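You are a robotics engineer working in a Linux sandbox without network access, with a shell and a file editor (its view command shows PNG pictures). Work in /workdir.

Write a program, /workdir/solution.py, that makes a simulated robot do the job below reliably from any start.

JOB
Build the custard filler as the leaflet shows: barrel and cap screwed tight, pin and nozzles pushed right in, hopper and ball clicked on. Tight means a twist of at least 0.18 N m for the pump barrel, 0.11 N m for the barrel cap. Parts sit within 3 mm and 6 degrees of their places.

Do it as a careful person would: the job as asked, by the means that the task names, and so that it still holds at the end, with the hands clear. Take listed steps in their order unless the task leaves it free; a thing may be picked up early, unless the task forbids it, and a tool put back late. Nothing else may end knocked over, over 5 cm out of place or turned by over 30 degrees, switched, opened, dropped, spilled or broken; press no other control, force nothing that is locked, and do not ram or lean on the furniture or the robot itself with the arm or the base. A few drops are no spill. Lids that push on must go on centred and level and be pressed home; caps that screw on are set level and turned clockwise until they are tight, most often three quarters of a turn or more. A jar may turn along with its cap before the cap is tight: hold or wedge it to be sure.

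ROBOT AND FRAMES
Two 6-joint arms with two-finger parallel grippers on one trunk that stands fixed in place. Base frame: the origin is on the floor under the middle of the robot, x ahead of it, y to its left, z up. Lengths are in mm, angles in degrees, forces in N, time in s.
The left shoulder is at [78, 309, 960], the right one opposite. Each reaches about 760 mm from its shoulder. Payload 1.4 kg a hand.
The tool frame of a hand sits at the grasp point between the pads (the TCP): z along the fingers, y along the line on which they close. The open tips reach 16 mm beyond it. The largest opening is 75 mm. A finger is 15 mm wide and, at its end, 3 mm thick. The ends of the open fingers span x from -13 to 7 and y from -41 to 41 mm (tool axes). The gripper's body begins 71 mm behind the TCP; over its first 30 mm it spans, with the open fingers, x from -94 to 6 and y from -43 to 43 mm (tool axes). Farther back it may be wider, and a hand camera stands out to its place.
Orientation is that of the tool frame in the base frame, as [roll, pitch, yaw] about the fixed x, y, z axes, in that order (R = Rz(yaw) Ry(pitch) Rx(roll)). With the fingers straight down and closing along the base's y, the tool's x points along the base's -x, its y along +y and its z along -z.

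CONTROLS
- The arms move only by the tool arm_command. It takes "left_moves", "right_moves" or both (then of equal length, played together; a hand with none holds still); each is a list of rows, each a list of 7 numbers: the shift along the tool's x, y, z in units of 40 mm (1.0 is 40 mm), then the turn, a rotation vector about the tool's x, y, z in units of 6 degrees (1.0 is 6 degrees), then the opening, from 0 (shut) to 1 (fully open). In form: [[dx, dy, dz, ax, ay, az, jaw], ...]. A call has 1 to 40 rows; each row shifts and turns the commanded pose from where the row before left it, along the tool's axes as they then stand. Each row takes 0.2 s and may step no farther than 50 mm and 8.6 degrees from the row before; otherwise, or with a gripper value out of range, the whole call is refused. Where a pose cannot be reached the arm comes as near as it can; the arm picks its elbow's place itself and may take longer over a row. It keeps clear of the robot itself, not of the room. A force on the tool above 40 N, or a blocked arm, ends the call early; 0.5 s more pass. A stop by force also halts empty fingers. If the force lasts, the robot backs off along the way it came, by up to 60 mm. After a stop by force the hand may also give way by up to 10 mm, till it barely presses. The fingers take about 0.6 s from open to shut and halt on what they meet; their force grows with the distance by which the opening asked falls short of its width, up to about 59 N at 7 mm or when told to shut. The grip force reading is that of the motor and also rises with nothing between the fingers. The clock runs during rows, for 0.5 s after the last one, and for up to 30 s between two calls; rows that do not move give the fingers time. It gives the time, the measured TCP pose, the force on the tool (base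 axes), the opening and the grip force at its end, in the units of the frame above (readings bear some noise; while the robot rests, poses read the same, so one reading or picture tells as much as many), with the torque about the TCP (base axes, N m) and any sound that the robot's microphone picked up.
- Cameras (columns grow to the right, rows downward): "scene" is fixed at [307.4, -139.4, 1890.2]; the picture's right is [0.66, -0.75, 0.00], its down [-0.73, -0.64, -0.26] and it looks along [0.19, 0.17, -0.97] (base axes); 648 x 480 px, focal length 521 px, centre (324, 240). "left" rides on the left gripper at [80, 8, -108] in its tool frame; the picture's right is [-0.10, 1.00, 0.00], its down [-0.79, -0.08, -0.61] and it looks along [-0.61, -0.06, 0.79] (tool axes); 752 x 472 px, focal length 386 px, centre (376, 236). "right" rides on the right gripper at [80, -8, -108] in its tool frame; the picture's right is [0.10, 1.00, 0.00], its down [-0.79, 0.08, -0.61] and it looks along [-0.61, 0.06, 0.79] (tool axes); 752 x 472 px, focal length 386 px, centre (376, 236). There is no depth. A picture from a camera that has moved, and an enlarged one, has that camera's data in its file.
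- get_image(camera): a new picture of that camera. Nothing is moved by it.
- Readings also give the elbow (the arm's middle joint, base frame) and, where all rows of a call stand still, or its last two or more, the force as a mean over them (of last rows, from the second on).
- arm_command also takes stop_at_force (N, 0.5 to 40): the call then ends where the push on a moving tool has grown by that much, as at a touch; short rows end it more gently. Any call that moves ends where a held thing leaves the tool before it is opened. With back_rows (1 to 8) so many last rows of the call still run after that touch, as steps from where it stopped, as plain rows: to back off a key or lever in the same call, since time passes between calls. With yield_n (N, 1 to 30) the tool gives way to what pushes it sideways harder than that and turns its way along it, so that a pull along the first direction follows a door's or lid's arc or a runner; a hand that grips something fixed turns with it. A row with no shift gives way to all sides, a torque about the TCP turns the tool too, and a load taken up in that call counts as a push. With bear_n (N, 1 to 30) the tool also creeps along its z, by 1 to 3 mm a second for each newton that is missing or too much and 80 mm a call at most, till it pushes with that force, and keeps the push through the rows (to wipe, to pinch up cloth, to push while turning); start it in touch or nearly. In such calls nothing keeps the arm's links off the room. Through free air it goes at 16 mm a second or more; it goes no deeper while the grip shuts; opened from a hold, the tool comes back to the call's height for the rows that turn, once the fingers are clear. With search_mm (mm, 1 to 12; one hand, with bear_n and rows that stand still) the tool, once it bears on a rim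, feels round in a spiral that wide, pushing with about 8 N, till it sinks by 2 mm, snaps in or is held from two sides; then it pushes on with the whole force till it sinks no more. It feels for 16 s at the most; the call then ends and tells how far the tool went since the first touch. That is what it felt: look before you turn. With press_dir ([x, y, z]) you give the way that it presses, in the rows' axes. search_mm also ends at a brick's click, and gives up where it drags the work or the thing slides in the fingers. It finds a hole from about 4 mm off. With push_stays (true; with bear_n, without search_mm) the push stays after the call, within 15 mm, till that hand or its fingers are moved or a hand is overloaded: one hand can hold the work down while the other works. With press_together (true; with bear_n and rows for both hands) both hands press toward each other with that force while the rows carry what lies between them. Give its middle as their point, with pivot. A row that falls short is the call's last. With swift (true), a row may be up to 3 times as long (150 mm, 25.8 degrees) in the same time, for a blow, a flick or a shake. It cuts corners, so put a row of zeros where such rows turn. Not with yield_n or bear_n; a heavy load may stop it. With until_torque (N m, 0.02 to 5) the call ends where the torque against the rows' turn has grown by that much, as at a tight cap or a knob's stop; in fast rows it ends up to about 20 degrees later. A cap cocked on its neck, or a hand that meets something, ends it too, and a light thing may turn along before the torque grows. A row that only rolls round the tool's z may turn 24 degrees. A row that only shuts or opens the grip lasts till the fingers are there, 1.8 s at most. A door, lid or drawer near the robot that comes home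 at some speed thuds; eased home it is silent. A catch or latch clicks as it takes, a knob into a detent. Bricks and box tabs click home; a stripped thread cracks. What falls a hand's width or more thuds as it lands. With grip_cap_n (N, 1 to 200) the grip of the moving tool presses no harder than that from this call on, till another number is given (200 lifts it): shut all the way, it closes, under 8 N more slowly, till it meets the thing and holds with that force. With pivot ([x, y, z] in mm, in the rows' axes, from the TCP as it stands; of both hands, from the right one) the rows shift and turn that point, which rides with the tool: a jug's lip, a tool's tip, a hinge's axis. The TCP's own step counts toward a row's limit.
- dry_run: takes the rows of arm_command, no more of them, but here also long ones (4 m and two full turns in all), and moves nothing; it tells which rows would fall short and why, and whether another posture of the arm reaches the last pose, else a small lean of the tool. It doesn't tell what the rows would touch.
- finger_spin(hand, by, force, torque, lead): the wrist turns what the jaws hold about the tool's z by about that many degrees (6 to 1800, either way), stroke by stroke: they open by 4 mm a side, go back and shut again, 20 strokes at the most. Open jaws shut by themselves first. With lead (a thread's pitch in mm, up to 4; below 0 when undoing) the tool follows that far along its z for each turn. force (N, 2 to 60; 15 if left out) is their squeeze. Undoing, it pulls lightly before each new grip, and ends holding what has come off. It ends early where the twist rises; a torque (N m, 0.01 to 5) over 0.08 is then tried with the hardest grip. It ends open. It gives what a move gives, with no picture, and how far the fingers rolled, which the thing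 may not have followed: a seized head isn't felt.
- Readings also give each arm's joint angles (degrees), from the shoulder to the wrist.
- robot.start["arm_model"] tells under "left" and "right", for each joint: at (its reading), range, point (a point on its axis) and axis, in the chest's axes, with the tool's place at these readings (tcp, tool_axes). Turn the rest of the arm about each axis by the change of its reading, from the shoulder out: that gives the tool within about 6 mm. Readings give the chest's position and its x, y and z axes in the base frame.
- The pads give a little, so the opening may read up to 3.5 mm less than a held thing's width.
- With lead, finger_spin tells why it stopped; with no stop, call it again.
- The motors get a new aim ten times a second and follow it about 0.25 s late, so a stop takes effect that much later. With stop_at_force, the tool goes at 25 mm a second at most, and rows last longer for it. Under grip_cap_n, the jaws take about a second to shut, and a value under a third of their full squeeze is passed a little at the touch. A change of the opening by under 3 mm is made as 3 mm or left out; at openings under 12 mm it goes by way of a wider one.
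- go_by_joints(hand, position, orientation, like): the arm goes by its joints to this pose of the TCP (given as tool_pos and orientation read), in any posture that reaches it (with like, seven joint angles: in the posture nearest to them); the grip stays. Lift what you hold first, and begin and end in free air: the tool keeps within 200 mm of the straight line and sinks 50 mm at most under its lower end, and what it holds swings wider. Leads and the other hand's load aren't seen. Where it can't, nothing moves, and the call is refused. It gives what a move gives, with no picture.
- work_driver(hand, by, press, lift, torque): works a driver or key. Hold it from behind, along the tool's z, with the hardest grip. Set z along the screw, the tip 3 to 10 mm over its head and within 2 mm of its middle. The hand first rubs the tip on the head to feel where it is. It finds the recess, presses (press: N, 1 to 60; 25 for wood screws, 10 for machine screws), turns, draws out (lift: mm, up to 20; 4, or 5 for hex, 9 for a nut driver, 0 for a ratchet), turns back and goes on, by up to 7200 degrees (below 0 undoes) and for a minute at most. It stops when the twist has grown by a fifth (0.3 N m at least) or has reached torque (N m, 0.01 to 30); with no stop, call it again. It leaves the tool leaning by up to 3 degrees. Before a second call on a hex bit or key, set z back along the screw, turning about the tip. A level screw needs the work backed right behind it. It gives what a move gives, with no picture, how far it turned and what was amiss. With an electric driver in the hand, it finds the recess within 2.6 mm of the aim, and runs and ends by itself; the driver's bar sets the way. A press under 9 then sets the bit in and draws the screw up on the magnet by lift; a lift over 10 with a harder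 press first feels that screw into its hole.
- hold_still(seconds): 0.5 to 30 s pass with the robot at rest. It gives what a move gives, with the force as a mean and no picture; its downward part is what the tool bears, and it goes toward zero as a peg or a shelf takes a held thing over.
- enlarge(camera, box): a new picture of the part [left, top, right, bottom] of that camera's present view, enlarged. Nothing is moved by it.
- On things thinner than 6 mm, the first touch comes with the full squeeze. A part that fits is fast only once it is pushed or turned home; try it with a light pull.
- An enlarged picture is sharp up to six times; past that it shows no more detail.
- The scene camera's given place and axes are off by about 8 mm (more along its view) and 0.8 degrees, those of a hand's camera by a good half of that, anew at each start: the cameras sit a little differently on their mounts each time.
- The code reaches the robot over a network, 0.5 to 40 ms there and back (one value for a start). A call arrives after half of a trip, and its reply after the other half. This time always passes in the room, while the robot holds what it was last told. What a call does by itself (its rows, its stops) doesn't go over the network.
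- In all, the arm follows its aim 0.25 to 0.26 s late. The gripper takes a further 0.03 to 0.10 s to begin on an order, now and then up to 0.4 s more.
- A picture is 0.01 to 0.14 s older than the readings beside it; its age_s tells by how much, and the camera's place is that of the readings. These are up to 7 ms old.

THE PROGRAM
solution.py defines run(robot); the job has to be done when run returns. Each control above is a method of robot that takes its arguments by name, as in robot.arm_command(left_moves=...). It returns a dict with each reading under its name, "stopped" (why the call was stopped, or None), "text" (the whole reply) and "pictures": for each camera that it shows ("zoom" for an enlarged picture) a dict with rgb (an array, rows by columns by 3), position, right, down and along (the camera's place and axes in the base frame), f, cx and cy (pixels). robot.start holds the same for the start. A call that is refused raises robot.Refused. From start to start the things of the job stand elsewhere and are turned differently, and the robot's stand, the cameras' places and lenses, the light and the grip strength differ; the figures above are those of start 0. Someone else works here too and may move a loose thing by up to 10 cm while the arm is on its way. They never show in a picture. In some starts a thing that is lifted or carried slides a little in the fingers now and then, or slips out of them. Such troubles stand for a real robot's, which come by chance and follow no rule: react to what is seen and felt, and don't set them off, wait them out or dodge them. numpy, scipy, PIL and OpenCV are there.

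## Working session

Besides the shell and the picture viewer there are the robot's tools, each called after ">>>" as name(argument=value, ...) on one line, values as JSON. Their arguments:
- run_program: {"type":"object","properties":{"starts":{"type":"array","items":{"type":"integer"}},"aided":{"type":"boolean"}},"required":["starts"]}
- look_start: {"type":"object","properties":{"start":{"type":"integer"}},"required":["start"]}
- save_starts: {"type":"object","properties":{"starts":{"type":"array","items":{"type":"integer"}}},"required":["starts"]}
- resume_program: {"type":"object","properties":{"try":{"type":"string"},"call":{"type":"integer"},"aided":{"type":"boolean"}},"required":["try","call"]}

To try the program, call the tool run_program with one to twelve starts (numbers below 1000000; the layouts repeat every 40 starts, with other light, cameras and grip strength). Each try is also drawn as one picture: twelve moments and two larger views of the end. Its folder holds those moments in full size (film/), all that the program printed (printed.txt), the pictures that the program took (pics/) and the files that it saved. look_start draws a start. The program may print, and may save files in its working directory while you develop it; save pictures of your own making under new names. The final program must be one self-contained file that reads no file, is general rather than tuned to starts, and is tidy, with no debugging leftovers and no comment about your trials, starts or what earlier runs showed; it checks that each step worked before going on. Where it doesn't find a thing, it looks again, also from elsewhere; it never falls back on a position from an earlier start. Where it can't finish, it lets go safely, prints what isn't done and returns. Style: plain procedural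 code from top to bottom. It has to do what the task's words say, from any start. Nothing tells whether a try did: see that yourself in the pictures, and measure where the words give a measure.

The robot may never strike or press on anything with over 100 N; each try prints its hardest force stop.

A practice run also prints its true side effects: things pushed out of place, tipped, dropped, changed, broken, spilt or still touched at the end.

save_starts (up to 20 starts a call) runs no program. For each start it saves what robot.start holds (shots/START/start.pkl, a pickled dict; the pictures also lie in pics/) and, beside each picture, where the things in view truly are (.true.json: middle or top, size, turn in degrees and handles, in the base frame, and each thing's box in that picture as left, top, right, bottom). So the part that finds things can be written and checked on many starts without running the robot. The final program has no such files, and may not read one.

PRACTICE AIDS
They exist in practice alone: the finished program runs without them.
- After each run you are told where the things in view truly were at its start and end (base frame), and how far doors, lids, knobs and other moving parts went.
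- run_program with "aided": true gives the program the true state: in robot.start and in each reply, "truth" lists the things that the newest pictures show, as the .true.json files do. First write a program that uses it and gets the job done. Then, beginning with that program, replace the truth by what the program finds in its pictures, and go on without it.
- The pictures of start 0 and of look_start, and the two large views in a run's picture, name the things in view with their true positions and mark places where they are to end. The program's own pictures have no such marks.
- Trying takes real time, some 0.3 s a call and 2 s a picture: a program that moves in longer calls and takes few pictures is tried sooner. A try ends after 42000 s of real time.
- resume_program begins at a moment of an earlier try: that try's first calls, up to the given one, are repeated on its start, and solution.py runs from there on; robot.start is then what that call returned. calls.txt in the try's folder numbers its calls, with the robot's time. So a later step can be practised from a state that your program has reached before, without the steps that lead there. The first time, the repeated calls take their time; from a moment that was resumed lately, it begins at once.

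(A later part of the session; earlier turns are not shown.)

```bash
cd /workdir/dev/src; cat e_looking* f_planning*
```

```text
# ---------------------------------------------------------------- looking

BODY_MIDDLE = np.array([0, -20, 60.0])
BODY_INSIDE = filling(BODY, -99, 0, 100)
BOARD = box(-455, 475, -185, 140, -100, 0)
LOOSE_PARTS = box(-500, 520, -200, 150, 0, 115)


def camera_pose(picture):
    return pose(np.array([picture['right'], picture['down'], picture['along']]).T, picture['position'])


def snap(camera, points=None):
    """A picture from a camera, or an enlarged one that takes in the given points."""
    if camera in arms and not arms[camera].get('rested'):
        note(controls.hold_still(seconds=0.5))
        arms[camera]['rested'] = True
    if points is None:
        picture = controls.get_image(camera=camera)['pictures'][camera]
    else:
        whole = {**world['cameras'][camera], 'pose': eye_of(camera)}
        size = np.array([whole['cx'], whole['cy']])
        pixels = project(whole, points)
        half = size * np.clip((np.ptp(pixels, axis=0) / 2 / size).max(), 0.3, 0.95)
        middle = np.clip((pixels.min(0) + pixels.max(0)) / 2, half, 2 * size - half)
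        window = [int(round(edge)) for edge in (*(middle - half), *(middle + half))]
        picture = controls.enlarge(camera=camera, box=window)['pictures']['zoom']
    picture = dict(picture, pose=eye_of(camera), hand=[])
    if camera in arms:
        picture['hand'] = placed(hand_shape(arms[camera]['gap']), tool_of(camera))
    return picture


def eye_of(camera):
    return tool_of(camera) @ arms[camera]['mount'] if camera in arms else camera_pose(world['cameras'][camera])


def corners(middle, radius):
    return middle + radius * np.vstack([np.eye(3), -np.eye(3)])


def viewpoint(hand, target, away, tilt, swing=0, roll=0):
    """A free pose from which the hand's camera sees a point past the fingers, from that far away or farther."""
    outward = target[:2] - [60, 300 * SIDE[hand]]
    facing = pointing(np.degrees(np.arctan2(outward[1], outward[0])) + swing, tilt) @ turn(Z, roll)
    for more in (0, 40, 80, -40, 130, -80, 190, 260, -120):
        tool = shift(target) @ facing @ shift(-arms[hand]['mount'][:3, 3] - (away + more) * np.array([-0.45, 0, 0.89]))
        joints = joints_for(hand, tool)
        if room_in_joints(joints) > 8 and clearance(hand, [joints], 75, things())[0] > 35:
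            return tool
    return None


def find_body():
    """Seeks the body all over the scene camera's picture, by its edges."""
    picture = snap('scene')
    places = np.array([[x, y, 750.0] for x in range(150, 800, 9) for y in range(-650, 650, 9)])
    places = places[in_view(picture, places, [])]
    tiles, candidates = np.unique(places[:, :2] // 330, axis=0, return_inverse=True)[1], []
    for tile in (places[tiles == k] for k in range(tiles.max() + 1)):
        for yaw in range(0, 360, 8):
            at = shift(tile.mean(0)) @ turn(Z, yaw)
            points, _, normals = visible_edges(picture, placed(BODY[:6], at), [], 9)
            if len(points) > 40:
                pixels = project(picture, tile[:, None] + (points - at[:3, 3]))
                scores = edge_score(picture, pixels, normals, 2) / len(points)
                candidates.append((scores.max(), shift(tile[scores.argmax()]) @ turn(Z, yaw)))
    fits = [fit([picture], BODY, at, at, [6, 6, 12, 0.5, 0.5, 3])
            for _, at in sorted(candidates, key=lambda candidate: -candidate[0])[:10]]
    at = max(fits, key=lambda result: result[1])[0]
    close = snap('scene', corners(carried(at, BODY_MIDDLE), 170))
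    at, quality = fit([close], BODY, at, at, [4, 4, 12, 0.6, 0.6, 1.5])
    return shift(at[:3, 3]) @ turn(Z, np.degrees(np.arctan2(at[1, 0], at[0, 0]))), quality


def calibrate_camera(hand, pictures):
    """Finds where the camera sits on the hand, from the open fingers in its pictures."""
    arm = arms[hand]
    lines = [(np.array(edge[k:k + 2]) + [0, arm['gap'] / 2, 0]) * [1, side, 1]
             for side in (1, -1) for edge in FINGER_EDGES for k in range(len(edge) - 1)]
    shape = [dict(frame=np.eye(4), lines=lines, middle=np.zeros(3), radius=0, opaque=False)]
    pictures = [dict(picture, pose=arm['mount'], hand=[]) for picture in pictures]
    error, quality = fit(pictures, shape, np.eye(4), arm['mount'], [4, 4, 4, 0.4, 0.4, 0.4])
    if quality > 0.35:
        arm['mount'] = inverse(error) @ arm['mount']


def calibrate_joints(views, first_guess):
    """Finds the offsets of the joint readings and the body's pose that explain the hand cameras' views of it."""
    def misfit(numbers):
        body, errors = first_guess @ shift(numbers[12:15]) @ turn(Z, numbers[15]), []
        for hand, joints, seen in views:
            eye = links(hand, joints + numbers[:12].reshape(2, 6)[list(SIDE).index(hand)])[-1] @ arms[hand]['mount']
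            errors.extend(untwist(inverse(body @ shift(BODY_MIDDLE)) @ eye @ seen @ shift(BODY_MIDDLE)) * [1, 1, 1, 5, 5, 5])
        return np.r_[errors, numbers / ([1.5] * 12 + [15, 15, 15, 1.5])]

    numbers = least_squares(misfit, np.zeros(16), loss='soft_l1', f_scale=2).x
    arms['left']['offsets'], arms['right']['offsets'] = numbers[:6], numbers[6:12]
    world['body'] = world['board'] = first_guess @ shift(numbers[12:15]) @ turn(Z, numbers[15])


def nearer_hand(point):
    return min(SIDE, key=lambda hand: length(point[:2] - [60, 300 * SIDE[hand]]))


def calibrate(hand, views, first_guess):
    """Looks at the body and the board from several sides, to correct the hand's camera and joint readings."""
    pictures, known = [], 0
    for x, *view in ((0, 400, 15), (0, 270, 45, 0, -20), (0, 290, 35, 30), (0, 290, 35, -30, 15), (-220, 380, 10),
                     (-370, 340, 20, 15), (-340, 340, 20, -20), (220, 380, 10), (370, 340, 20, -15), (340, 340, 20, 20)):
        target = carried(world['body'], BODY_MIDDLE if x == 0 else [x, 10, 20])
        tool = viewpoint(hand, target, *view) if x == 0 or nearer_hand(target) == hand else None
        if tool is None:
            continue
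        travel(hand, tool)
        settle(hand, tool)
        pictures.append(dict(snap(hand), joints=arms[hand]['joints']))
        if in_view(pictures[-1], carried(world['body'], BODY_INSIDE), []).mean() < 0.4:
            continue
        seen, middle = world['body'], world['body'] @ shift(BODY_MIDDLE)
        for spread in ([6, 6, 6, 1, 1, 1] if known else [16, 16, 16, 2.5, 2.5, 2.5], [3, 3, 3, 0.7, 0.7, 0.7]):
            seen, quality = fit(pictures[-1:], BODY, seen, middle, spread)
        if quality > 0.45:
            known += 1
            views.append((hand, arms[hand]['joints'], inverse(pictures[-1]['pose']) @ seen))
            calibrate_joints(views, first_guess)
    if known < 2:
        raise Trouble('the %s camera does not find the body' % hand)
    calibrate_camera(hand, pictures)
    calibrate_joints(views, first_guess)
    return pictures


def likeness(picture, part):
    """A copy of the picture whose colours tell how much each pixel has the colour of a part."""
    wood = carried(world['board'], np.mgrid[-440:450:12, -170:120:12, 0:1].reshape(3, -1).T)
    wood = wood[in_view(picture, wood, things() + STAND)]
    if len(wood) < 10:
        return None
    colour = np.median(colours(picture, wood), 0) + part['colour']
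    tolerance = 0.3 * np.abs(part['colour']) + [0.07, 0.05, 0.45]
    return dict(picture, colours=np.exp(-0.5 * (((picture['colours'] - colour) / tolerance) ** 2).sum(2)))


def search(pictures, name, around=None, step=12):
    """Seeks a part by its colour and then its edges: on the board, or anywhere within 130 mm of a point.

    step is the angle between the turns that are tried. Gives the pose and how well it fits, or None and 0.
    """
    part, others = kind(name), things([name]) + STAND
    round_part = part['axis'] is Z
    facings = pose(world['board'][:3, :3], np.zeros(3)) @ turn(Z, np.arange(0, 360, 360 if round_part else step))
    middle = part['middle'] * (Z if round_part else 1)
    places = np.mgrid[-560:580:4, -290:200:4, 1:2].reshape(3, -1).T - Z
    inland = -distance([BOARD], places - 50 * Z)
    places = carried(world['board'], places + np.outer(part['rest'] + middle[2] - 12 * (inland < 0), Z))
    places = places[inland > 15 if around is None else length(places - around) < 130]
    places = places[distance(others, places) > 8]
    views = [(picture, like) for picture in pictures for like in [likeness(picture, part)] if like]

    def contrast(like, facing, at):
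        return sum(sign * colours(like, at[..., None, :] + carried(facing, part[key] - middle)).mean(-1)
                   for sign, key in ((1, 'inside'), (-1, 'around')))

    scores, counts = np.zeros((len(facings), len(places))), np.full(len(places), 0.3)
    for picture, like in views:
        seen = in_view(picture, places, others)
        counts += seen
        seen &= colours(dict(like, colours=cv2.dilate(like['colours'], np.ones((25, 25)))), places) > 0.4
        scores[:, seen] += [contrast(like, facing, places[seen]) for facing in facings]
    best = None, 0
    for k in peaks(places, scores.max(0) / counts, 20, 6):
        for facing in facings[list({scores[:, k].argmax(), scores[:, k].argmax() - len(facings) // 2})]:
            at, worths = shift(places[k]) @ facing @ shift(-middle), []
            shares = [in_view(picture, carried(at, part['skin']), others).mean() for picture, _ in views]
            order = np.argsort([length(picture['pose'][:3, 3] - places[k]) for picture, _ in views])
            for picture, like in [views[i] for i in order if shares[i] > max(0.6, max(shares) - 0.15)][:3]:
                wide = 3 if worths else 4 + 0.15 * length(part['skin'] - middle).max()
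                spread = [wide, wide, 1.5, 0, 0, 0 if round_part else wide / 2]
                at, quality = fit([picture], part['shape'], at, at @ shift(middle), spread, others)
                worths.append(quality + 0.5 * contrast(like, pose(at[:3, :3], np.zeros(3)), carried(at, middle)))
            if distance(others, carried(at, part['skin'])).min() > -1:
                best = max(best, (at, (sum(worths) + 0.1) / (len(worths) + 0.25)), key=lambda result: result[1])
    return best


def survey(names, pictures=()):
    """Seeks parts all over the board, from more and more places, and gives those that it has not found."""
    pictures, missing = list(pictures), list(names)
    for name in names:
        world['loose'].pop(name, None)
    world['unseen'] = placed([LOOSE_PARTS], world['board'])
    for spots, view in (((), ()), ((-380, -170, 170, 380), (380, 12, 0)), ((400, 200, 0, -200, -400), (300, 25, 25)),
                        ((-400, -200, 0, 200, 400), (300, 25, -25))):
        for x in spots:
            target = carried(world['board'], [x, -10, 10])
            tool = viewpoint(nearer_hand(target), target, *view)
            if tool is not None:
                travel(nearer_hand(target), tool)
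                pictures.append(snap(nearer_hand(target)))
        for name in list(missing) if pictures else ():
            at, worth = search(pictures, name, step=12 if spots else 90)
            if worth > 0.55:
                world['loose'][name] = at
                missing.remove(name)
        if not missing:
            break
    world['unseen'] = []
    return missing


def get_ready():
    """Finds the body, calibrates both arms on it, and finds the parts."""
    world.update(cameras=controls.start['pictures'], loose={}, fitted={}, unseen=[], cradles=[], snaps=0, clicked=set())
    for hand in SIDE:
        arms[hand] = dict(offsets=np.zeros(6), lag=np.array([FRICTION_LAG] * 2), jaw=75, held=None, home=True, stays=[])
    note(controls.start)
    for hand, arm in arms.items():
        arm['mount'] = inverse(tool_of(hand)) @ camera_pose(world['cameras'][hand])
    for swing in (0, -50, 45):
        for hand in SIDE:
            set_aim(hand, HOME + [swing, 0, 0, 0, 0, 0])
        at, quality = find_body()
        if quality > 0.42:
            break
    else:
        raise Trouble('the filler body is not to be seen')
    for hand in SIDE if swing else ():
        set_aim(hand, HOME)
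    world.update(body=at, board=at, body_in_scene=at, body_lost=False, unseen=placed([LOOSE_PARTS], at))
    views = []
    pictures = {hand: calibrate(hand, views, at) for hand in SIDE}
    for hand, arm in arms.items():
        for picture in pictures[hand]:
            tool = links(hand, picture['joints'] + arm['offsets'])[-1]
            picture.update(pose=tool @ arm['mount'], hand=placed(hand_shape(75), tool))
    pairs = ('ring', 'cone', 'nozzle')
    survey([name + number for name in KIT for number in ((' 1', ' 2') if name in pairs else ('',))],
           pictures['left'] + pictures['right'])
    world['cradles'] = things(['body'] + [name for name in world['loose'] if not kind(name)['rest']])


# ---------------------------------------------------------------- choosing grasps

FINGERTIP, FINGER_CORNER = np.array([1, 0, 15.0]), np.array([7, 0, 15.5])

# The leaflet's order, and each part's seat in the body's frame.
SEATS = {'ring 1': (INLET, 0, 61.5), 'ring 2': (PUMP, 0, 61.5), 'cone 1': (INLET, 0, 70), 'cone 2': (PUMP, 0, 70),
         'barrel': (PUMP, 0, 69.5), 'spring': (PUMP, 0, 82), 'piston': (PUMP, 0, 112), 'cap': (PUMP, 0, 135),
         'collar': (PUMP, 0, 153), 'handle': (0, 0, 194), 'pin': (0, -15.7, 194), 'ball': (118.2, 0, 202),
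         'tray': (60, -92, 12), 'nozzle 1': (35, -56, 43.6), 'nozzle 2': (85, -56, 43.6),
         'hopper': (INLET, 0, 69.5), 'lid': (INLET, 0, 171)}

# pinches: where the lowest corner of the fingers may take the part. headings: which way they may point in its frame.
# steepest: how far they may tilt. width: across the pinch. squeeze: the grip's force.
# entry: how far from its seat the part comes to the mouth. lean: how it leans there. play: how far off its line it
# may seem when it is inside. drop: how far from its seat it is let go. mate: the part that it goes into or onto.
# fit: whether it is loose, pushed in or pressed till it snaps. tight: the twist that it is screwed to.
HANDLING = {
    'ring': dict(pinches=[(x, 0, 3.5) for x in (-21, 21)], width=6, squeeze=12, entry=20.5, lean=8, drop=17.5),
    'cone': dict(pinches=[(0, 0, 14)], width=12, squeeze=20, entry=12, drop=1),
    'barrel': dict(pinches=[(0, 0, 50)], width=44, squeeze=20, entry=12.5, drop=6, tight=0.18),
    'spring': dict(pinches=[(0, 0, 17)], width=32, squeeze=10, entry=63, play=5, drop=49, mate='barrel'),
    'piston': dict(pinches=[(0, 0, 52)], width=12, squeeze=25, entry=33, play=5, drop=2, mate='barrel'),
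    'cap': dict(pinches=[(0, 0, 3)], width=55.5, squeeze=25, entry=36, play=13, drop=6, mate='piston', tight=0.11),
    'collar': dict(pinches=[(0, 0, 3)], width=26, squeeze=25, entry=32, play=13, drop=3, mate='piston'),
    'handle': dict(pinches=[(118.3, 0, 9.5)], headings=(70, 90, 110, 250, 270, 290), width=8, squeeze=60, entry=20,
                   lean=10, drop=0),
    'pin': dict(pinches=[(0, 0.5, -4.5)], steepest=34, width=17.5, squeeze=60, entry=42, drop=14, fit='push'),
    'ball': dict(pinches=[(0, 0, 4)], width=32, squeeze=60, entry=16, play=6, drop=0.5, mate='handle', fit='snap'),
    'tray': dict(pinches=[(x, 0, 5) for x in (-48.7, 48.7)], headings=(90, 270), width=2.4, squeeze=30, entry=5,
                 play=5, drop=1),
    'nozzle': dict(pinches=[(0, -9, -7)], width=19.8, squeeze=60, entry=23, lean=8, drop=0, fit='push'),
    'hopper': dict(pinches=[(x, 0, 86) for x in (-50.7, 50.7)], steepest=34, width=3.4, squeeze=40, entry=12.5, drop=1.5),
    # The hopper only clicks on under a push along its middle, which it gets through the lid's knob.
    'lid': dict(pinches=[(0, 0, 15)], width=23, squeeze=30, entry=8, play=5, drop=1, mate='hopper', fit='snap'),
}


def grasp_at(pinch, heading, tilt, upright):
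    """The tool's pose for a pinch. The more the fingers are tilted, the deeper they take an upright part."""
    tool = pointing(heading, tilt) @ shift(-FINGERTIP - upright * np.clip((tilt - 10) / 5, 0, 6) * X)
    return shift(pinch - Z * carried(tool, FINGER[0])[:, 2].min()) @ tool


for key, part in KIT.items():
    part.update(headings=(90,), steepest=54, lean=0, play=3.5, mate=None, fit='loose', tight=0)
    part.update(HANDLING[key], way=Y if part['axis'] is Y else -Z)
    ways = list(itertools.product(part['pinches'], part['headings'], range(-2, part['steepest'] + 1, 4)))
    part['grasps'] = np.array([grasp_at(*way, part['axis'] is not Y) for way in ways])
    part['slant'] = np.array([abs(tilt - 20) / 150 for _, _, tilt in ways])
    if part['axis'] is Y:
        part.update(turns=turn(Y, np.arange(-60, 61, 5)), roll=np.abs(np.arange(-60, 61, 5)) / 150)
    else:
        part.update(turns=turn(Z, np.arange(0, 360, 6 if part['axis'] is Z else 180 if key == 'tray' else 360)), roll=0)


def ease(hand, tools, gap, shape):
    """How well the arm can pass through each row of tool poses: above 0 if it can, and about 1 if with ease."""
    joints = joints_for(hand, tools)
    room = np.minimum((room_in_joints(joints) - 2) / 18, (joints[..., 2] - 22) / 45).min(-1)  # a bent elbow is steadier
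    free, possible = np.full(room.shape, -1.0), room > 0
    if possible.any():
        gaps = clearance(hand, joints[possible].reshape(-1, 6), gap, shape, tips=False)
        free[possible] = (gaps.reshape(possible.sum(), -1).min(1) - 2) / 12
    return np.minimum(room, free).clip(None, 1) + 0.03 * (room + free).clip(None, 5) * (np.minimum(room, free) > 0)


def reach(name, at, seated=False):
    """For each hand and grasp: the ease of holding a part at a pose, and that pose with the part turned for it."""
    part = kind(name)
    steps = np.outer([part['drop'], part['entry'] + 10], -at[:3, :3] @ part['way']) if seated else np.outer([0, 35], Z)
    poses, shape = at @ part['turns'], things([name])
    tools = shift(steps) @ (poses @ part['grasps'][:, None])[:, :, None]
    eases = np.array([ease(hand, tools, min(75, part['width'] + (8 if seated else 18)), shape) for hand in SIDE])
    eases = np.where(eases > 0, eases * (1 - part['roll'] * (1 if seated else 2)), -1)
    return eases.max(-1), poses[eases.argmax(-1)]


def best_grasp(name, source, target):
    """Of two reaches: the least ease, the hand, the tool's pose in the part's frame, and the part's two poses."""
    least = np.minimum(source[0], target[0])
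    worth = np.where(least > 0, least + 0.2 * (source[0] + target[0]) - kind(name)['slant'], -9)
    k = np.unravel_index(worth.argmax(), worth.shape)
    log('  grasp', name, list(SIDE)[k[0]], 'tilt', round(np.degrees(np.arccos(-kind(name)['grasps'][k[1]][2, 2]))), source[0][k].round(2), target[0][k].round(2)) if least[k] > 0 and VERBOSE else 0  #dev
    return least[k], list(SIDE)[k[0]], kind(name)['grasps'][k[1]], source[1][k], target[1][k]


def free_places(name):
    """Poses on the board where a part could be set down."""
    part, taken = kind(name), placed(things([name]) + world['cradles'], inverse(world['board']))
    places = np.mgrid[-440:460:20, -160:130:20, 0:1].reshape(3, -1).T - part['low'] * Z
    skins = places[:, None] + part['skin']
    room = np.minimum(distance(taken, skins) - 15, -distance([BOARD], skins * [1, 1, 0] - 50 * Z)).min(1)
    return [world['board'] @ shift(places[k]) @ turn(Z, yaw) for k in peaks(places, room, 60, 20)
            for yaw in ((0,) if part['axis'] is Z else (-20, 0, 20))]


def plan(name, goal):
    """Chooses how to take a part to its seat or, where no one grasp does that well, to a free place on the way.

    Gives the hand, the grasp, the part's poses at both ends, and whether that end is the seat.
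    """
    source, target = reach(name, world['loose'][name]), reach(name, goal, True)
    least, *direct = best_grasp(name, source, target)
    best = 3 * least, *direct, True
    for place in free_places(name) if least < 0.25 else ():
        between = reach(name, place)
        first, *choice = best_grasp(name, source, between)
        second = best_grasp(name, between, target)[0]
        worth = min(first, second) + 0.2 * second - length(place[:3, 3] - world['loose'][name][:3, 3]) / 2000
        best = max(best, (worth if min(first, second) > 0 else -1, *choice, False), key=lambda result: result[0])
    if best[0] <= 0:
        raise Trouble('the %s is out of reach' % name)
    return best[1:]


def plan_strokes(name):
    """Chooses the hand and the grasp that can turn a fitted part farthest. Gives the tool's poses in the part's frame."""
    part, shape, best = kind(name), things([name]), (0, None, [])
    holds = part['turns'][::-1] @ part['grasps'][:, None]
    for hand in SIDE:
        tools = (world['body'] @ shift(SEATS[name]) @ holds)[:, :, None]
        for row, eases in zip(holds, ease(hand, tools, part['width'] + 10, shape)):
            first = eases.argmin()
            for good, run in itertools.groupby(np.roll(np.arange(len(row)), -first), lambda k: eases[k] > 0.3):
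                run = list(run)
                best = max(best, (good * eases[run].clip(0, 0.7).sum(), hand, row[run]), key=lambda result: result[0])
    if len(best[2]) < 4:
        raise Trouble('there is no room to turn the %s' % name)
    return best[1:]


def plan_touch(hand, spots, costs):
    """Chooses one of some spots in the body's frame, and the tool's pose there in which the shut fingers touch it."""
    ways = list(itertools.product(range(len(spots)), range(-60, 241, 20), (0, 15, 30, 42)))
    tools = np.array([shift(spots[k]) @ pointing(*way) @ shift(-FINGER_CORNER) for k, *way in ways])
    eases = ease(hand, shift(np.outer([0, 30], Z)) @ world['body'] @ tools[:, None], 0, things())
    if eases.max() <= 0:
        raise Trouble('there is no room for the %s hand on the body' % hand)
    return tools[np.argmax(np.where(eases > 0, eases - [costs[k] + tilt / 300 for k, _, tilt in ways], -9))]


VERBOSE = True; log = print  #dev
```

```bash
cd /workdir/dev/src; sed -n 1,290p g_handling*
```

```text
# ---------------------------------------------------------------- taking parts up

def find_again(hand, name, pictures):
    """Seeks a part that is not where it was: near that place, from farther off too, and then all over the board."""
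    place = carried(world['loose'].pop(name), kind(name)['middle'])
    for view in (None, (330, 20), (330, 30, 35), (330, 30, -35)):
        tool = view and viewpoint(hand, place, *view)
        if tool is not None:
            world['unseen'] = placed([box(-110, 110, -110, 110, -50, 70)], shift(place))
            travel(hand, tool)
            world['unseen'] = []
            pictures = pictures + [snap(hand)]
        at, worth = search(pictures, name, place)
        if worth > 0.6:
            world['loose'][name] = at
            return
    if survey([name]):
        raise Trouble('the %s is not to be found' % name)


def locate(hand, name):
    """Takes a close look at a loose part. Tells whether it still stands about where it was thought to."""
    part, others, guess = kind(name), things([name]), world['loose'][name]
    picture = snap(hand)
    for wide, slope in ((5, 2 if part['axis'] is Y else 0.4), (8, 7)):
        spread = [wide, wide, wide / 2, slope, slope, 0 if part['axis'] is Z else wide / 2]
        at, quality = fit([picture], part['shape'], guess, shift(carried(guess, part['middle'])), spread, others)
        if quality > 0.45:
            break
    else:
        find_again(hand, name, [picture])
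        return False
    if name == 'handle':
        ends = [at, at @ shift([117.3, 0, 0]) @ turn(Z, 180)]
        at = max(ends, key=lambda end: fit([picture], part['shape'][1:], end, end, [0.7] * 3 + [0] * 3,
                                           placed(part['shape'][:1], end))[1])
    world['loose'][name] = at
    return length(at[:3, 3] - guess[:3, 3]) < 15


def grasp(hand, name, at, tool, squeeze):
    """Shuts the fingers on a part, which should be at a pose for which the tool was to be at another."""
    arm, part = arms[hand], kind(name)
    log('pick miss', untwist(inverse(tool) @ tool_of(hand)).round(1))  #dev
    shut_jaw(hand, squeeze)
    log('gap', arm['gap'], 'for', part['width'], untwist(inverse(tool) @ tool_of(hand)).round(1))  #dev
    arm.update(held=name, grip=inverse(tool_of(hand)) @ at, pinched=carried(inverse(tool_of(hand)) @ tool, FINGERTIP),
               lean=np.eye(4))
    move_in_grip(hand, shift(-arm['pinched'][1] * Y))
    return holding(hand)


def move_in_grip(hand, motion):
    """Takes note of a motion of the held part, given in the tool's frame."""
    arms[hand].update(grip=motion @ arms[hand]['grip'], pinched=carried(motion, arms[hand]['pinched']))


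def holding(hand):
    """Whether the fingers stand as far apart as the part in them is wide."""
    width = kind(arms[hand]['held'])['width']
    return max(width - 4.5, 0.25 * width) < arms[hand]['gap'] < width + 3


def pick(name, goal):
    """Takes a part up. Gives the hand, where the part is to go, and whether that is its seat."""
    part = kind(name)
    if name not in world['loose'] and survey([name]):
        raise Trouble('the %s is not to be found' % name)
    for _ in range(7):
        hand, hold, world['loose'][name], end, seated = plan(name, goal)
        open_jaw(hand, part['width'] + 18)
        travel(hand, shift(40 * Z) @ world['loose'][name] @ hold)
        settle(hand, shift(32 * Z) @ world['loose'][name] @ hold)
        if not locate(hand, name):
            continue
        settle(hand, shift(24 * Z) @ world['loose'][name] @ hold)
        if not locate(hand, name):
            continue
        at = world['loose'][name]
        glide(hand, at @ hold, 40)
        if grasp(hand, name, at, at @ hold, part['squeeze']):
            glide(hand, shift(25 * Z) @ tool_of(hand))
            if see_held(hand, [snap(hand, held_points(hand))], things([name])):
                del world['loose'][name]
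                return hand, end, seated
            glide(hand, shift(2 * Z) @ at @ hold)
        open_jaw(hand, part['width'] + 18)
        glide(hand, shift(35 * Z) @ at @ hold)
    raise Trouble('the %s cannot be taken up' % name)


def held_pose(hand):
    return tool_of(hand) @ arms[hand]['grip']


def held_points(hand):
    skin = carried(tool_of(hand), load_of(hand))
    return np.vstack([skin + 12, skin - 12])


def see_held(hand, pictures, blockers):
    """Measures how the part sits in the fingers. Tells whether it is there."""
    arm, best = arms[hand], (None, 0)
    pinch = tool_of(hand) @ shift([-2, 0, 10])
    move_in_grip(hand, shift(-arm['pinched'][1] * Y))  # what is pinched stays midway between the fingers
    for spread in ([1, 0.5, 1, 0.7, 2, 0.7], [4, 0.6, 4, 2, 7, 2], [7, 1, 7, 4, 16, 4]):
        result = fit(pictures, kind(arm['held'])['shape'], held_pose(hand), pinch, spread, blockers)
        best = result if result[1] > best[1] + 0.04 else best
        if best[1] > 0.52:
            break
    if best[1] > 0.38:
        move_in_grip(hand, inverse(tool_of(hand)) @ best[0] @ inverse(arm['grip']))
    return best[1] > 0.38 and holding(hand)


def let_go(hand, way=-Z):
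    """Opens the fingers and draws them back against a direction."""
    open_jaw(hand, kind(arms[hand]['held'])['width'] + 10)
    glide(hand, shift(-30 * way) @ tool_of(hand), 50)


def set_down(hand, place):
    """Sets the held part down on the board."""
    arm, tool = arms[hand], place @ inverse(arms[hand]['grip'])
    travel(hand, shift(30 * Z) @ tool)
    glide(hand, shift(-4 * Z) @ tool, 35)
    world['loose'][arm['held']] = held_pose(hand)
    let_go(hand)


def put_aside(hand):
    """Sets the held part down on a free place that the hand reaches well."""
    arm, part = arms[hand], kind(arms[hand]['held'])
    places = np.array([place @ turn(Z, yaw) for place in free_places(arm['held']) for yaw in range(0, 360, 20)])
    tools = shift(np.outer([0, 30], Z)) @ (places @ inverse(arm['grip']))[:, None]
    eases = ease(hand, tools, part['width'] + 10, things())
    if eases.max() <= 0:
        raise Trouble('there is no room to set the %s down' % arm['held'])
    set_down(hand, places[np.argmax(np.where(eases > 0, eases - length(places[:, :3, 3] - held_pose(hand)[:3, 3]) / 600, -9))])


# ---------------------------------------------------------------- putting parts in

def assembly(without=None):
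    """The shape of the parts that are fitted."""
    return [solid for name, seat in world['fitted'].items() if name != without
            for solid in placed(kind(name)['shape'], world['body'] @ seat)]


def seat_of(name):
    """A part's seat in the body's frame, shifted with the part that it goes into or onto."""
    part, mouth = kind(name), SEATS[name] - kind(name)['entry'] * kind(name)['way']
    moved = world['fitted'][part['mate']] @ inverse(shift(SEATS[part['mate']])) if part['mate'] else np.eye(4)
    return moved @ shift(SEATS[name]) if name == 'ball' else shift(SEATS[name] + carried(moved, mouth) - mouth)


def way_of(name):
    return (world['body'] @ seat_of(name))[:3, :3] @ kind(name)['way']


def look(hand, name, wide=1.5):
    """Measures the body, the mate and the held part from close by a part's seat. Gives an enlarged picture."""
    part, arm = kind(name), arms[hand]
    mouth = world['body'] @ shift(SEATS[name] - part['entry'] * part['way'])
    held = placed(part['shape'], held_pose(hand)) if arm['held'] else []
    points = corners(mouth[:3, 3], 35)
    pictures = [snap(hand), snap(hand, np.vstack([points, held_points(hand)]) if held else points)]
    best = None, 0
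    for spread in (wide, 6, 12):
        at, _ = fit(pictures[:1], BODY, world['body'], mouth, [spread] * 3 + [spread / 6] * 3, held + assembly())
        result = fit(pictures, BODY, at, mouth, [1, 1, 1, 0.25, 0.25, 0.25], held + assembly())
        best = result if result[1] > best[1] + 0.03 else best
        if best[1] > 0.48:
            break
    if best[1] < 0.4:
        world['body_lost'] = True
        raise Trouble('the body is not to be seen from the seat of the %s' % name)
    world['body'] = best[0]
    body, mate = placed(BODY, world['body']), part['mate']
    if mate and held:
        at = world['body'] @ world['fitted'][mate]
        slack = (at, [0.7, 0.7, 0.7, 1, 5, 0.5]) if mate == 'handle' else (mouth, [1.2, 1.2, 0.5, 0.8, 0.8, 0.4])
        at, quality = fit(pictures, kind(mate)['shape'], at, *slack, held + body + assembly(mate))
        if quality > 0.4:
            world['fitted'][mate] = inverse(world['body']) @ at
    if held and not see_held(hand, pictures[1:], body + assembly(name)):
        raise Trouble('the %s has left the fingers' % name)
    log('look', name, misfit(hand, name).round(1) if held else '', (seat_of(name)[:3, 3] - SEATS[name]).round(1) if mate else '', verr(name, inverse(world['body']) @ held_pose(hand)) if held else '')  #dev
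    return pictures[1]


def come_near(hand, name, tool):
    """Goes to a pose near a part's seat, given in the body's frame, after a look from farther off."""
    for back in (45, 20, 0):
        off = shift(back * (backward(world['body'] @ tool) + 0.5 * Z)) @ world['body'] @ tool
        joints = joints_for(hand, off)
        if min(room_in_joints(joints) - 3, joints[2] - 36, clearance(hand, [joints], arms[hand]['gap'], things(), load_of(hand))[0] - 8) > 0:
            break
    travel(hand, off)
    look(hand, name, 5)
    travel(hand, world['body'] @ tool)


def misfit(hand, name):
    """The shift and turn of the held part from its seat."""
    return untwist(inverse(world['body'] @ seat_of(name)) @ held_pose(hand))


def short_of(hand, name):
    """How far the held part still has to go along its way."""
    return -misfit(hand, name)[:3] @ kind(name)['way']


def entered(hand, name):
    """Whether the held part is past the mouth of its seat."""
    part = kind(name)
    return (short_of(hand, name) < max(part['entry'] - 4, part['drop'] + 1.5)
            and length(np.cross(misfit(hand, name)[:3], part['way'])) < part['play'])


def tool_before(hand, name, back, aside=0):
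    """The tool's pose when the held part is that far from its seat. Once well in, it heads for the plain seat."""
    arm, part = arms[hand], kind(name)
    seat = seat_of(name) if back > max(part['entry'] - 20, 4) else shift(SEATS[name])
    return world['body'] @ seat @ shift(aside - back * part['way']) @ arm['lean'] @ inverse(arm['grip'])


def sideways(hand, name):
    """The direction across a part's way in which the camera judges distances worst, and the one square to it."""
    across = np.cross(held_pose(hand)[:3, 3] - eye_of(hand)[:3, 3], way_of(name))
    return np.cross(way_of(name), across) / length(across), across / length(across)


def rock(hand, name, force):
    """Pushes the held part lightly along its way and moves it round, so that it slips in."""
    angles, sizes = np.arange(20) * np.pi / 3, np.r_[np.linspace(0.7, 1.7, 15), 1.3, 0.9, 0.5, 0, 0]
    round_and_round = np.c_[np.sin(angles), 0.7 * np.sin(angles - np.minimum(angles, np.pi / 2))] * sizes[:, None]
    push(hand, tool_before(hand, name, short_of(hand, name)), held_pose(hand)[:3, 3],
         force * way_of(name) + round_and_round @ sideways(hand, name))
    log('rock', misfit(hand, name).round(1))  #dev


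def leaning(hand, name):
    """How the held part leans at the mouth of its seat, where along it it is then drawn, and how it leans after that.

    A ring leads with the side away from the fingers, one of which will stop on the boss.
    """
    arm, part = arms[hand], kind(name)
    if name.startswith('ring'):
        pinch = carried(inverse(arm['grip']), arm['pinched']) * [1, 1, 0]
        draw = pinch / length(pinch)
        lean = shift(-1.5 * draw) @ turn(np.cross(draw, Z), part['lean'])
        return lean, draw, lean
    draw = Z if part['way'] is Y else -Y
    return turn(np.cross(draw, part['way']), part['lean']), draw, np.eye(4)


def enter(hand, name):
    """Steers the held part by sight into the mouth of its seat. Where it sticks, it tries again a little aside.

    A part with little play leans, so that one edge dips in first, and is drawn against that side of the mouth.
    """
    arm, part, upright = arms[hand], kind(name), kind(name)['way'][2] != 0
    for aside in (0, 0, 1.2, -1.2, 0, 2.4, -2.4, 0, 3.5, -3.5):
        arm['lean'], draw, lean_after = leaning(hand, name)
        offset = shift(aside * sideways(hand, name)[0])
        for _ in range(4):
            settle(hand, offset @ tool_before(hand, name, part['entry'] + 10), way_of(name))
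            look(hand, name)
            error = untwist(inverse(offset @ tool_before(hand, name, short_of(hand, name)) @ arm['grip']) @ held_pose(hand))
            if length(error[:3]) < (3 if upright else 2) and length(error[3:]) < 2 and short_of(hand, name) > part['entry'] + 6:
                break
        if upright:
            trim(hand, arm['grip'][:3, 3], (offset @ tool_before(hand, name, part['entry']) @ arm['grip'])[:3, 3])
            lower = (part['entry'] - 7 - short_of(hand, name)) / levers(hand, held_pose(hand)[:3, 3])[0][1, 2]
            lead = (arm['lag'][0] + arm['lag'][1]) / 2 + lower * np.array([[0.3], [0.6], [0.8], [1], [1]])
            play(hand, resting(hand) + lead * np.eye(6)[1])
        else:
            glide(hand, offset @ tool_before(hand, name, part['entry'] - 8), 14)
        log('dip', aside, misfit(hand, name).round(1))  #dev
        if part['lean']:
            glide(hand, tool_before(hand, name, part['entry'] - 6, 8 * draw), 14)
            log('wipe', misfit(hand, name).round(1))  #dev
            arm['lean'] = lean_after
            glide(hand, tool_before(hand, name, part['entry'] - 10, 4 * draw), 20)
            log('straight', misfit(hand, name).round(1))  #dev
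        if not entered(hand, name):
            rock(hand, name, 2.5)
        look(hand, name)
        if entered(hand, name):
```

```bash
cd /workdir/dev/src; sed -n 290,560p g_handling*; cat h_job*
```

```text
        if entered(hand, name):
            if part['mate'] == 'piston':  # the rod leans with the part that is now round it
                world['fitted']['piston'] = shift(SEATS['piston'])
            return
        glide(hand, shift((short_of(hand, name) - part['entry'] - 16) * way_of(name)) @ tool_of(hand), 40)
    raise Trouble('the %s does not go into its seat' % name)


def feed(hand, name):
    """Moves the held part on along its way, a little at a time, until it is at its depth or sticks."""
    part = kind(name)
    for _ in range(8):
        if short_of(hand, name) < part['drop'] + 1.5:
            return
        back = max(short_of(hand, name) - 14, part['drop'] - 1)
        glide(hand, tool_before(hand, name, back), 35)
        log('feed', round(back, 1), misfit(hand, name).round(1), arms[hand]['force'])  #dev
        if short_of(hand, name) > back + 4:
            rock(hand, name, 3.5)
            if short_of(hand, name) > back + 4:
                return


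def hold_body(hand, name):
    """Bears down on the body with one hand, while the other stays with the part that it is about to push."""
    arms[OTHER[hand]]['stays'] = arm_shape(OTHER[hand])
    spots = [(x, -112, 12) for x in (-100, -70, -40, -15)]  # only the plate's front keeps the pin's high push from tipping it
    spots += [(60, -112, 12)] if name == 'pin' else [(x, -60, 12) for x, _, _ in spots] + [(0, 0, 206)]
    tool = world['body'] @ plan_touch(hand, spots, [abs(x - SEATS[name][0]) / 400 for x, _, _ in spots])
    open_jaw(hand, 0)
    travel(hand, shift(30 * Z) @ tool)
    glide(hand, shift(-6 * Z) @ tool, 35)
    push(hand, tool_of(hand), carried(tool_of(hand), FINGER_CORNER), np.outer(np.linspace(2, 30, 10), -Z))
    log('holding', untwist(inverse(tool) @ tool_of(hand)).round(1), arms[hand]['force'])  #dev


def relax(hand):
    """Takes the push off."""
    play(hand, np.linspace(arms[hand]['aim'], resting(hand), 8))


def release_body(hand):
    relax(hand)
    glide(hand, shift(30 * Z) @ tool_of(hand))
    travel(hand, HOME)
    arms[OTHER[hand]]['stays'] = []


def press(hand, name, depth=3.5, advance=1.0):
    """Pushes the held part on, harder and harder, until it snaps in or, as a plain push fit, has come within depth
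    of its seat and then gone on by less than advance."""
    arm, snaps, force, left = arms[hand], world['snaps'], 4, 99
    for _ in range(12):
        if kind(name)['fit'] == 'push':
            rock(hand, name, force)
        else:
            push(hand, tool_before(hand, name, short_of(hand, name)), held_pose(hand)[:3, 3],
                 np.outer(force - np.array([3, 2, 1, 0, 0, 0]), way_of(name)))
        if world['snaps'] > snaps:
            world['clicked'].add(name)
            return relax(hand)
        look(hand, name)
        left, last = short_of(hand, name), left
        aim, tool = links(hand, [arm['aim'], arm['read']])[-1][:, :3, 3]
        log('PUSH', round(force), misfit(hand, name).round(1), arms[hand]['force'], length(aim - tool).round()); truth(name)  #dev
        if kind(name)['fit'] == 'push' and left < depth and last - left < advance:
            return relax(hand)
        if not arm['aim_known']:
            break
        force = min(force + 4, force * STRAIN / length(aim - tool), 36)
    raise Trouble('the %s does not go home' % name)


def straighten_handle(hand):
    """Moves the ball, and with it the handle, to the middle of the handle's play."""
    lead = np.zeros(3)
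    for _ in range(6):
        look(hand, 'ball')
        error = SEATS['ball'] - carried(inverse(world['body']), held_pose(hand)[:3, 3])
        log('straighten', error.round(1))  #dev
        if abs(error[1]) < 1.2 and error[2] < 2:
            return
        lead = 0.7 * lead + error * [0, 1, 1]
        glide(hand, shift(world['body'][:3, :3] @ (error + lead)) @ tool_of(hand), 25)


def shift_grip(hand, name, back):
    """Takes a part that sticks in its seat that much farther back, so that the fingers do not meet the body."""
    at, tool = held_pose(hand), shift(-back * way_of(name)) @ tool_of(hand)
    open_jaw(hand, kind(name)['width'] + 14)
    glide(hand, tool, 30)
    if not grasp(hand, name, at, tool, kind(name)['squeeze']):
        raise Trouble('the %s has left the fingers' % name)


def see_seated(hand, name):
    """Measures where a part that has been let go sits: at its seat, on the way in or cocked. Gives that pose in the
    body's frame, or None."""
    part, close, best = kind(name), look(hand, name, 2), (None, 0)
    blockers, along = placed(BODY, world['body']) + assembly(name), np.abs(part['way'])
    guesses = [(part['drop'] * bool(part['tight']) / 2, np.eye(4), [*(1.5 + 1.5 * along), 2, 2, 1])]
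    for axis in (0 * X, X, -X, Y, -Y):
        guesses.append((part['entry'] / 2, turn(axis, 17), [*(3 + part['entry'] / 3 * along), 7, 7, 3]))
    for k, (back, cocked, spread) in enumerate(guesses):
        guess = world['body'] @ seat_of(name) @ shift(-back * part['way']) @ cocked
        result = fit([close], part['shape'], guess, guess @ shift(part['middle']), spread, blockers)
        best = result if result[1] > best[1] + 0.06 else best
        if best[1] > (0.6 if k > 1 else 0.5):
            break
    log('SEATED', name, round(best[1], 2), best[1] and untwist(inverse(world['body'] @ shift(SEATS[name])) @ best[0]).round(1), best[1] and verr(name, inverse(world['body']) @ best[0]))  #dev
    return inverse(world['body']) @ best[0] if best[1] > 0.38 else None


def retake_ring(hand, name, at):
    """Takes a ring that hangs cocked on its boss by its high side; the pinch sets it level again."""
    part, high = kind(name), -at[:3, 2] * [1, 1, 0] / length(at[:2, 2])
    level = shift(SEATS[name] + (part['entry'] - 1.5) * Z - 2 * high)
    tools = (level @ part['turns'][:, None] @ part['grasps']).reshape(-1, 4, 4)
    eases = ease(hand, shift(np.outer([0, 30], Z)) @ world['body'] @ tools[:, None], 24, things([name]))
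    sides = ((tools @ [*FINGERTIP, 1])[:, :3] - level[:3, 3]) @ high
    tool = tools[np.argmax(np.where(eases > 0, eases + sides / 4 - tools[:, 2, 2], -99))]
    open_jaw(hand, 24)
    come_near(hand, name, shift(28 * Z) @ tool)
    settle(hand, world['body'] @ shift(18 * Z) @ tool)
    look(hand, name)
    glide(hand, world['body'] @ tool, 30)
    grasp(hand, name, world['body'] @ level, world['body'] @ tool, part['squeeze'])
    glide(hand, shift(15 * Z) @ tool_of(hand))


def sits_well(name, at):
    """Whether a pose in the body's frame is as near to a part's seat as it need be for the work to go on."""
    part = kind(name)
    error = untwist(inverse(shift(SEATS[name])) @ at)
    lateral, back = length(np.cross(error[:3], part['way'])), -error[:3] @ part['way']
    slant = length(error[3:] if part['axis'] is None else np.cross(error[3:], part['axis']))
    most = {'handle': (2.5, 2.5, 4), 'tray': (4, 2.8, 2.2), 'spring': (5, 6, 12), 'piston': (5, 5, 9)}.get(name, (4, 3.5, 5))
    return np.all(np.array([lateral, abs(back) - 7 * bool(part['tight']), slant]) < most)


def check_seat(hand, name):
    """Makes sure that a part that has been let go sits in its seat, if need be with looks from elsewhere."""
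    seen, seat = None, carried(world['body'], SEATS[name] + kind(name)['middle'])
    for view in (None, (190, 30), (190, 20, 30), (190, 40, -30)):
        tool = view and viewpoint(hand, seat, *view)
        if tool is not None:
            open_jaw(hand, 75)
            travel(hand, tool)
        elif view:
            continue
        at = see_seated(hand, name)
        seen = seen if at is None else at
        if at is not None and sits_well(name, at):
            world['fitted'][name] = at
            return
    if seen is not None and name.startswith('ring'):
        retake_ring(hand, name, seen)
    else:
        world['loose'][name] = world['body'] @ (shift(SEATS[name]) if seen is None else seen)
    del world['fitted'][name]
    if seen is None:
        find_again(hand, name, [])
    raise Trouble('the %s does not sit right' % name)


def bring(name):
    """Takes a part up, unless a hand has it already, and steers it into the mouth of its seat. Gives that hand."""
    hand = next((hand for hand in SIDE if arms[hand]['held'] == name), None)
    while hand is None:
        goal = world['body'] @ shift(SEATS[name])
        hand, end, seated = pick(name, goal)
        if seated:
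            arms[hand]['grip'] = arms[hand]['grip'] @ inverse(end) @ goal
        else:
            hand = set_down(hand, end)
    if not entered(hand, name):
        come_near(hand, name, inverse(world['body']) @ tool_before(hand, name, kind(name)['entry'] + 20))
        enter(hand, name)
    save('entered ' + name)  #dev
    return hand


def push_home(hand, name):
    """Pushes the held pin or nozzle right in, while the other hand holds the body."""
    hold_body(OTHER[hand], name)
    if name == 'pin' and short_of(hand, name) > 14:
        press(hand, name, 14, 99)
        shift_grip(hand, name, 12)
    press(hand, name)
    world['fitted'][name] = shift(SEATS[name])
    release_body(OTHER[hand])


def put_in(name):
    """Puts a part into its seat and lets go of it."""
    hand, part = bring(name), kind(name)
    if part['fit'] == 'push':
        push_home(hand, name)
    else:
        feed(hand, name)
    if part['fit'] == 'snap' and name not in world['clicked']:
        press(hand, name)
    world['fitted'][name] = shift(SEATS[name])
    if name == 'ball':
        straighten_handle(hand)
    let_go(hand, way_of(name))
    if name != 'ball' and part['fit'] != 'push':
        check_seat(hand, name)


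# ---------------------------------------------------------------- screwing

def stroke(hand, name, holds, squeeze):
    """Grips a fitted part at the first hold, turns it through the others and lets go. Gives the twist at the end."""
    arm = arms[hand]
    at = world['body'] @ shift([*SEATS[name][:2], world['fitted'][name][2, 3]])
    glide(hand, at @ holds[0], 40)
    if not grasp(hand, name, at, at @ holds[0], squeeze):
        open_jaw(hand, kind(name)['width'] + 16)
        return 0
    follow(hand, joints_for(hand, shift(-3 * Z) @ at @ holds[1:]))
    twist = arm['torque'][2] + np.cross(tool_of(hand)[:3, 3] - at[:3, 3], arm['force'])[2] / 1000
    log('stroke', squeeze, len(holds), 'twist %.2f' % twist, untwist(inverse(at @ holds[-1]) @ tool_of(hand)).round(1), arm['force'], arm['torque'])  #dev
    if arm['aim_known']:
        play(hand, [resting(hand)])
    else:
        set_aim(hand, arm['read'])
    open_jaw(hand, kind(name)['width'] + 16)
    follow(hand, joints_for(hand, at @ holds[::-1]))
    return twist


def screw(name):
    """Turns a part down its thread in long strokes with a grip that slips at the end, then tight in short firm ones."""
    part, (hand, holds) = kind(name), plan_strokes(name)
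    middle = holds[len(holds) // 2 - 2:][:4]
    open_jaw(hand, part['width'] + 16)
    come_near(hand, name, world['fitted'][name] @ shift(20 * Z) @ holds[len(holds) // 2])
    follow(hand, joints_for(hand, world['body'] @ world['fitted'][name] @ shift(5 * Z) @ holds[len(holds) // 2::-1]))
    last, firm, height = np.inf, 0, part['drop']
    for _ in range(30):
        at = see_seated(hand, name)
        if at is not None:
            world['fitted'][name], height = at, at[2, 3] - SEATS[name][2]
        if firm >= 2:
            break
        if firm or height < 0.4 or height > last - 0.01 * len(holds):
            firm = firm + 1 if stroke(hand, name, middle, 130 * part['tight']) > part['tight'] + 0.12 else 0
            last = np.inf
        else:
            stroke(hand, name, holds, 75 * part['tight'])
            last = height
    glide(hand, shift(30 * Z) @ tool_of(hand))
    if firm < 2 or height > 2.5:
        if height > part['drop'] - 1:  # it has not caught its thread
            world['loose'][name] = world['body'] @ world['fitted'].pop(name)
        raise Trouble('the %s does not screw tight' % name)


# ---------------------------------------------------------------- the job

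def ease_off():
    """Takes all strain off, and frees the hands that hold no part. Gives a hand that has lost its part, or None."""
    loser = None
    for hand in sorted(SIDE, key=lambda hand: not arms[hand]['held']):
        arm, name = arms[hand], arms[hand]['held']
        if arm['home']:
            continue
        relax(hand)
        set_aim(hand, resting(hand))
        if name in world['fitted']:
            let_go(hand, way_of(name))
        elif name and not holding(hand):
            loser, world['loose'][name] = hand, held_pose(hand)
            let_go(hand)
        elif not name or not entered(hand, name):
            glide(hand, shift(30 * Z) @ tool_of(hand))
    for hand in SIDE:
        if arms[OTHER[hand]]['stays']:
            travel(hand, HOME)
            arms[OTHER[hand]]['stays'] = []
    return loser


def find_body_again():
    """Seeks the body with the scene camera, in case it has been moved."""
    for hand in SIDE:
        travel(hand, HOME)
    at, quality = find_body()
    moved = at @ inverse(world['body_in_scene']) @ world['board']
    if quality > 0.42 and length(moved[:2, 3] - world['body'][:2, 3]) > 10:
        world['body'] = shift((moved[:3, 3] - world['board'][:3, 3]) * [1, 1, 0] + world['board'][:3, 3]) @ pose(moved[:3, :3], 0 * Z)
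    world['body_lost'] = False


def recover(name, tries):
    """Gets ready for another try at a part. After two tries with one grasp, the part is set down to be taken anew."""
    loser = ease_off()
    hand = next((hand for hand in SIDE if arms[hand]['held']), None)
    stuck = hand and kind(name)['fit'] == 'push' and entered(hand, name)
    if hand and not stuck:
        pressed = name == 'lid' and name not in world['clicked'] and entered(hand, name)
        if entered(hand, name):
            glide(hand, shift((kind(name)['entry'] + 15 - short_of(hand, name)) * Z) @ tool_of(hand), 40)
        if pressed or tries % 2 == 0:
            put_aside(hand)
        if pressed:  # a hopper that has gone down without its click has to be lifted before it can click
            world['loose']['hopper'] = world['body'] @ world['fitted'].pop('hopper')
            world['done'].remove('hopper')
    if world['body_lost'] and not stuck:
        find_body_again()
    if loser:
        if length(world['loose'][name][:2, 3] - carried(world['body'], SEATS[name])[:2]) < 25:
            world['fitted'][name] = inverse(world['body']) @ world['loose'].pop(name)
            check_seat(loser, name)
        else:
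            find_again(loser, name, [])


def build():
    """Fits the parts in the leaflet's order, with a few more tries for each where something goes wrong."""
    tries, name, troubled = dict.fromkeys(SEATS, 0), None, False
    while len(world['done']) < len(SEATS):
        try:
            if troubled:
                recover(name, tries[name])
            name, troubled = next(name for name in SEATS if name not in world['done']), False
            if name not in world['fitted']:
                put_in(name)
            if kind(name)['tight']:
                save('set ' + name)  #dev
                screw(name)
            world['done'].append(name)
            truth(name); save(name)  #dev
        except (Trouble, controls.Refused) as trouble:
            log('TROUBLE', trouble); save('trouble')  #dev
            tries[name], troubled = tries[name] + 1, True
            if tries[name] == 6:
                raise Trouble(trouble)


def stand_back():
    """Sets down what the hands hold and takes them home."""
    ease_off()
    for hand, arm in arms.items():
        if arm['held'] and entered(hand, arm['held']):
            let_go(hand, way_of(arm['held']))
        elif arm['held']:
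            put_aside(hand)
    for hand, arm in arms.items():
        if not arm['home']:
            travel(hand, HOME)


def run(robot):
    global controls
    controls = robot
    world.clear()
    world['done'] = []
    try:
        try:
            get_ready()
            build()
        finally:
            stand_back()
    except (Trouble, robot.Refused) as trouble:
        print('Stopped: %s.' % trouble)
    missing = [name for name in SEATS if name not in world['done']]
    print('Not done: %s.' % ', '.join(missing) if missing else 'The custard filler is built.')
```

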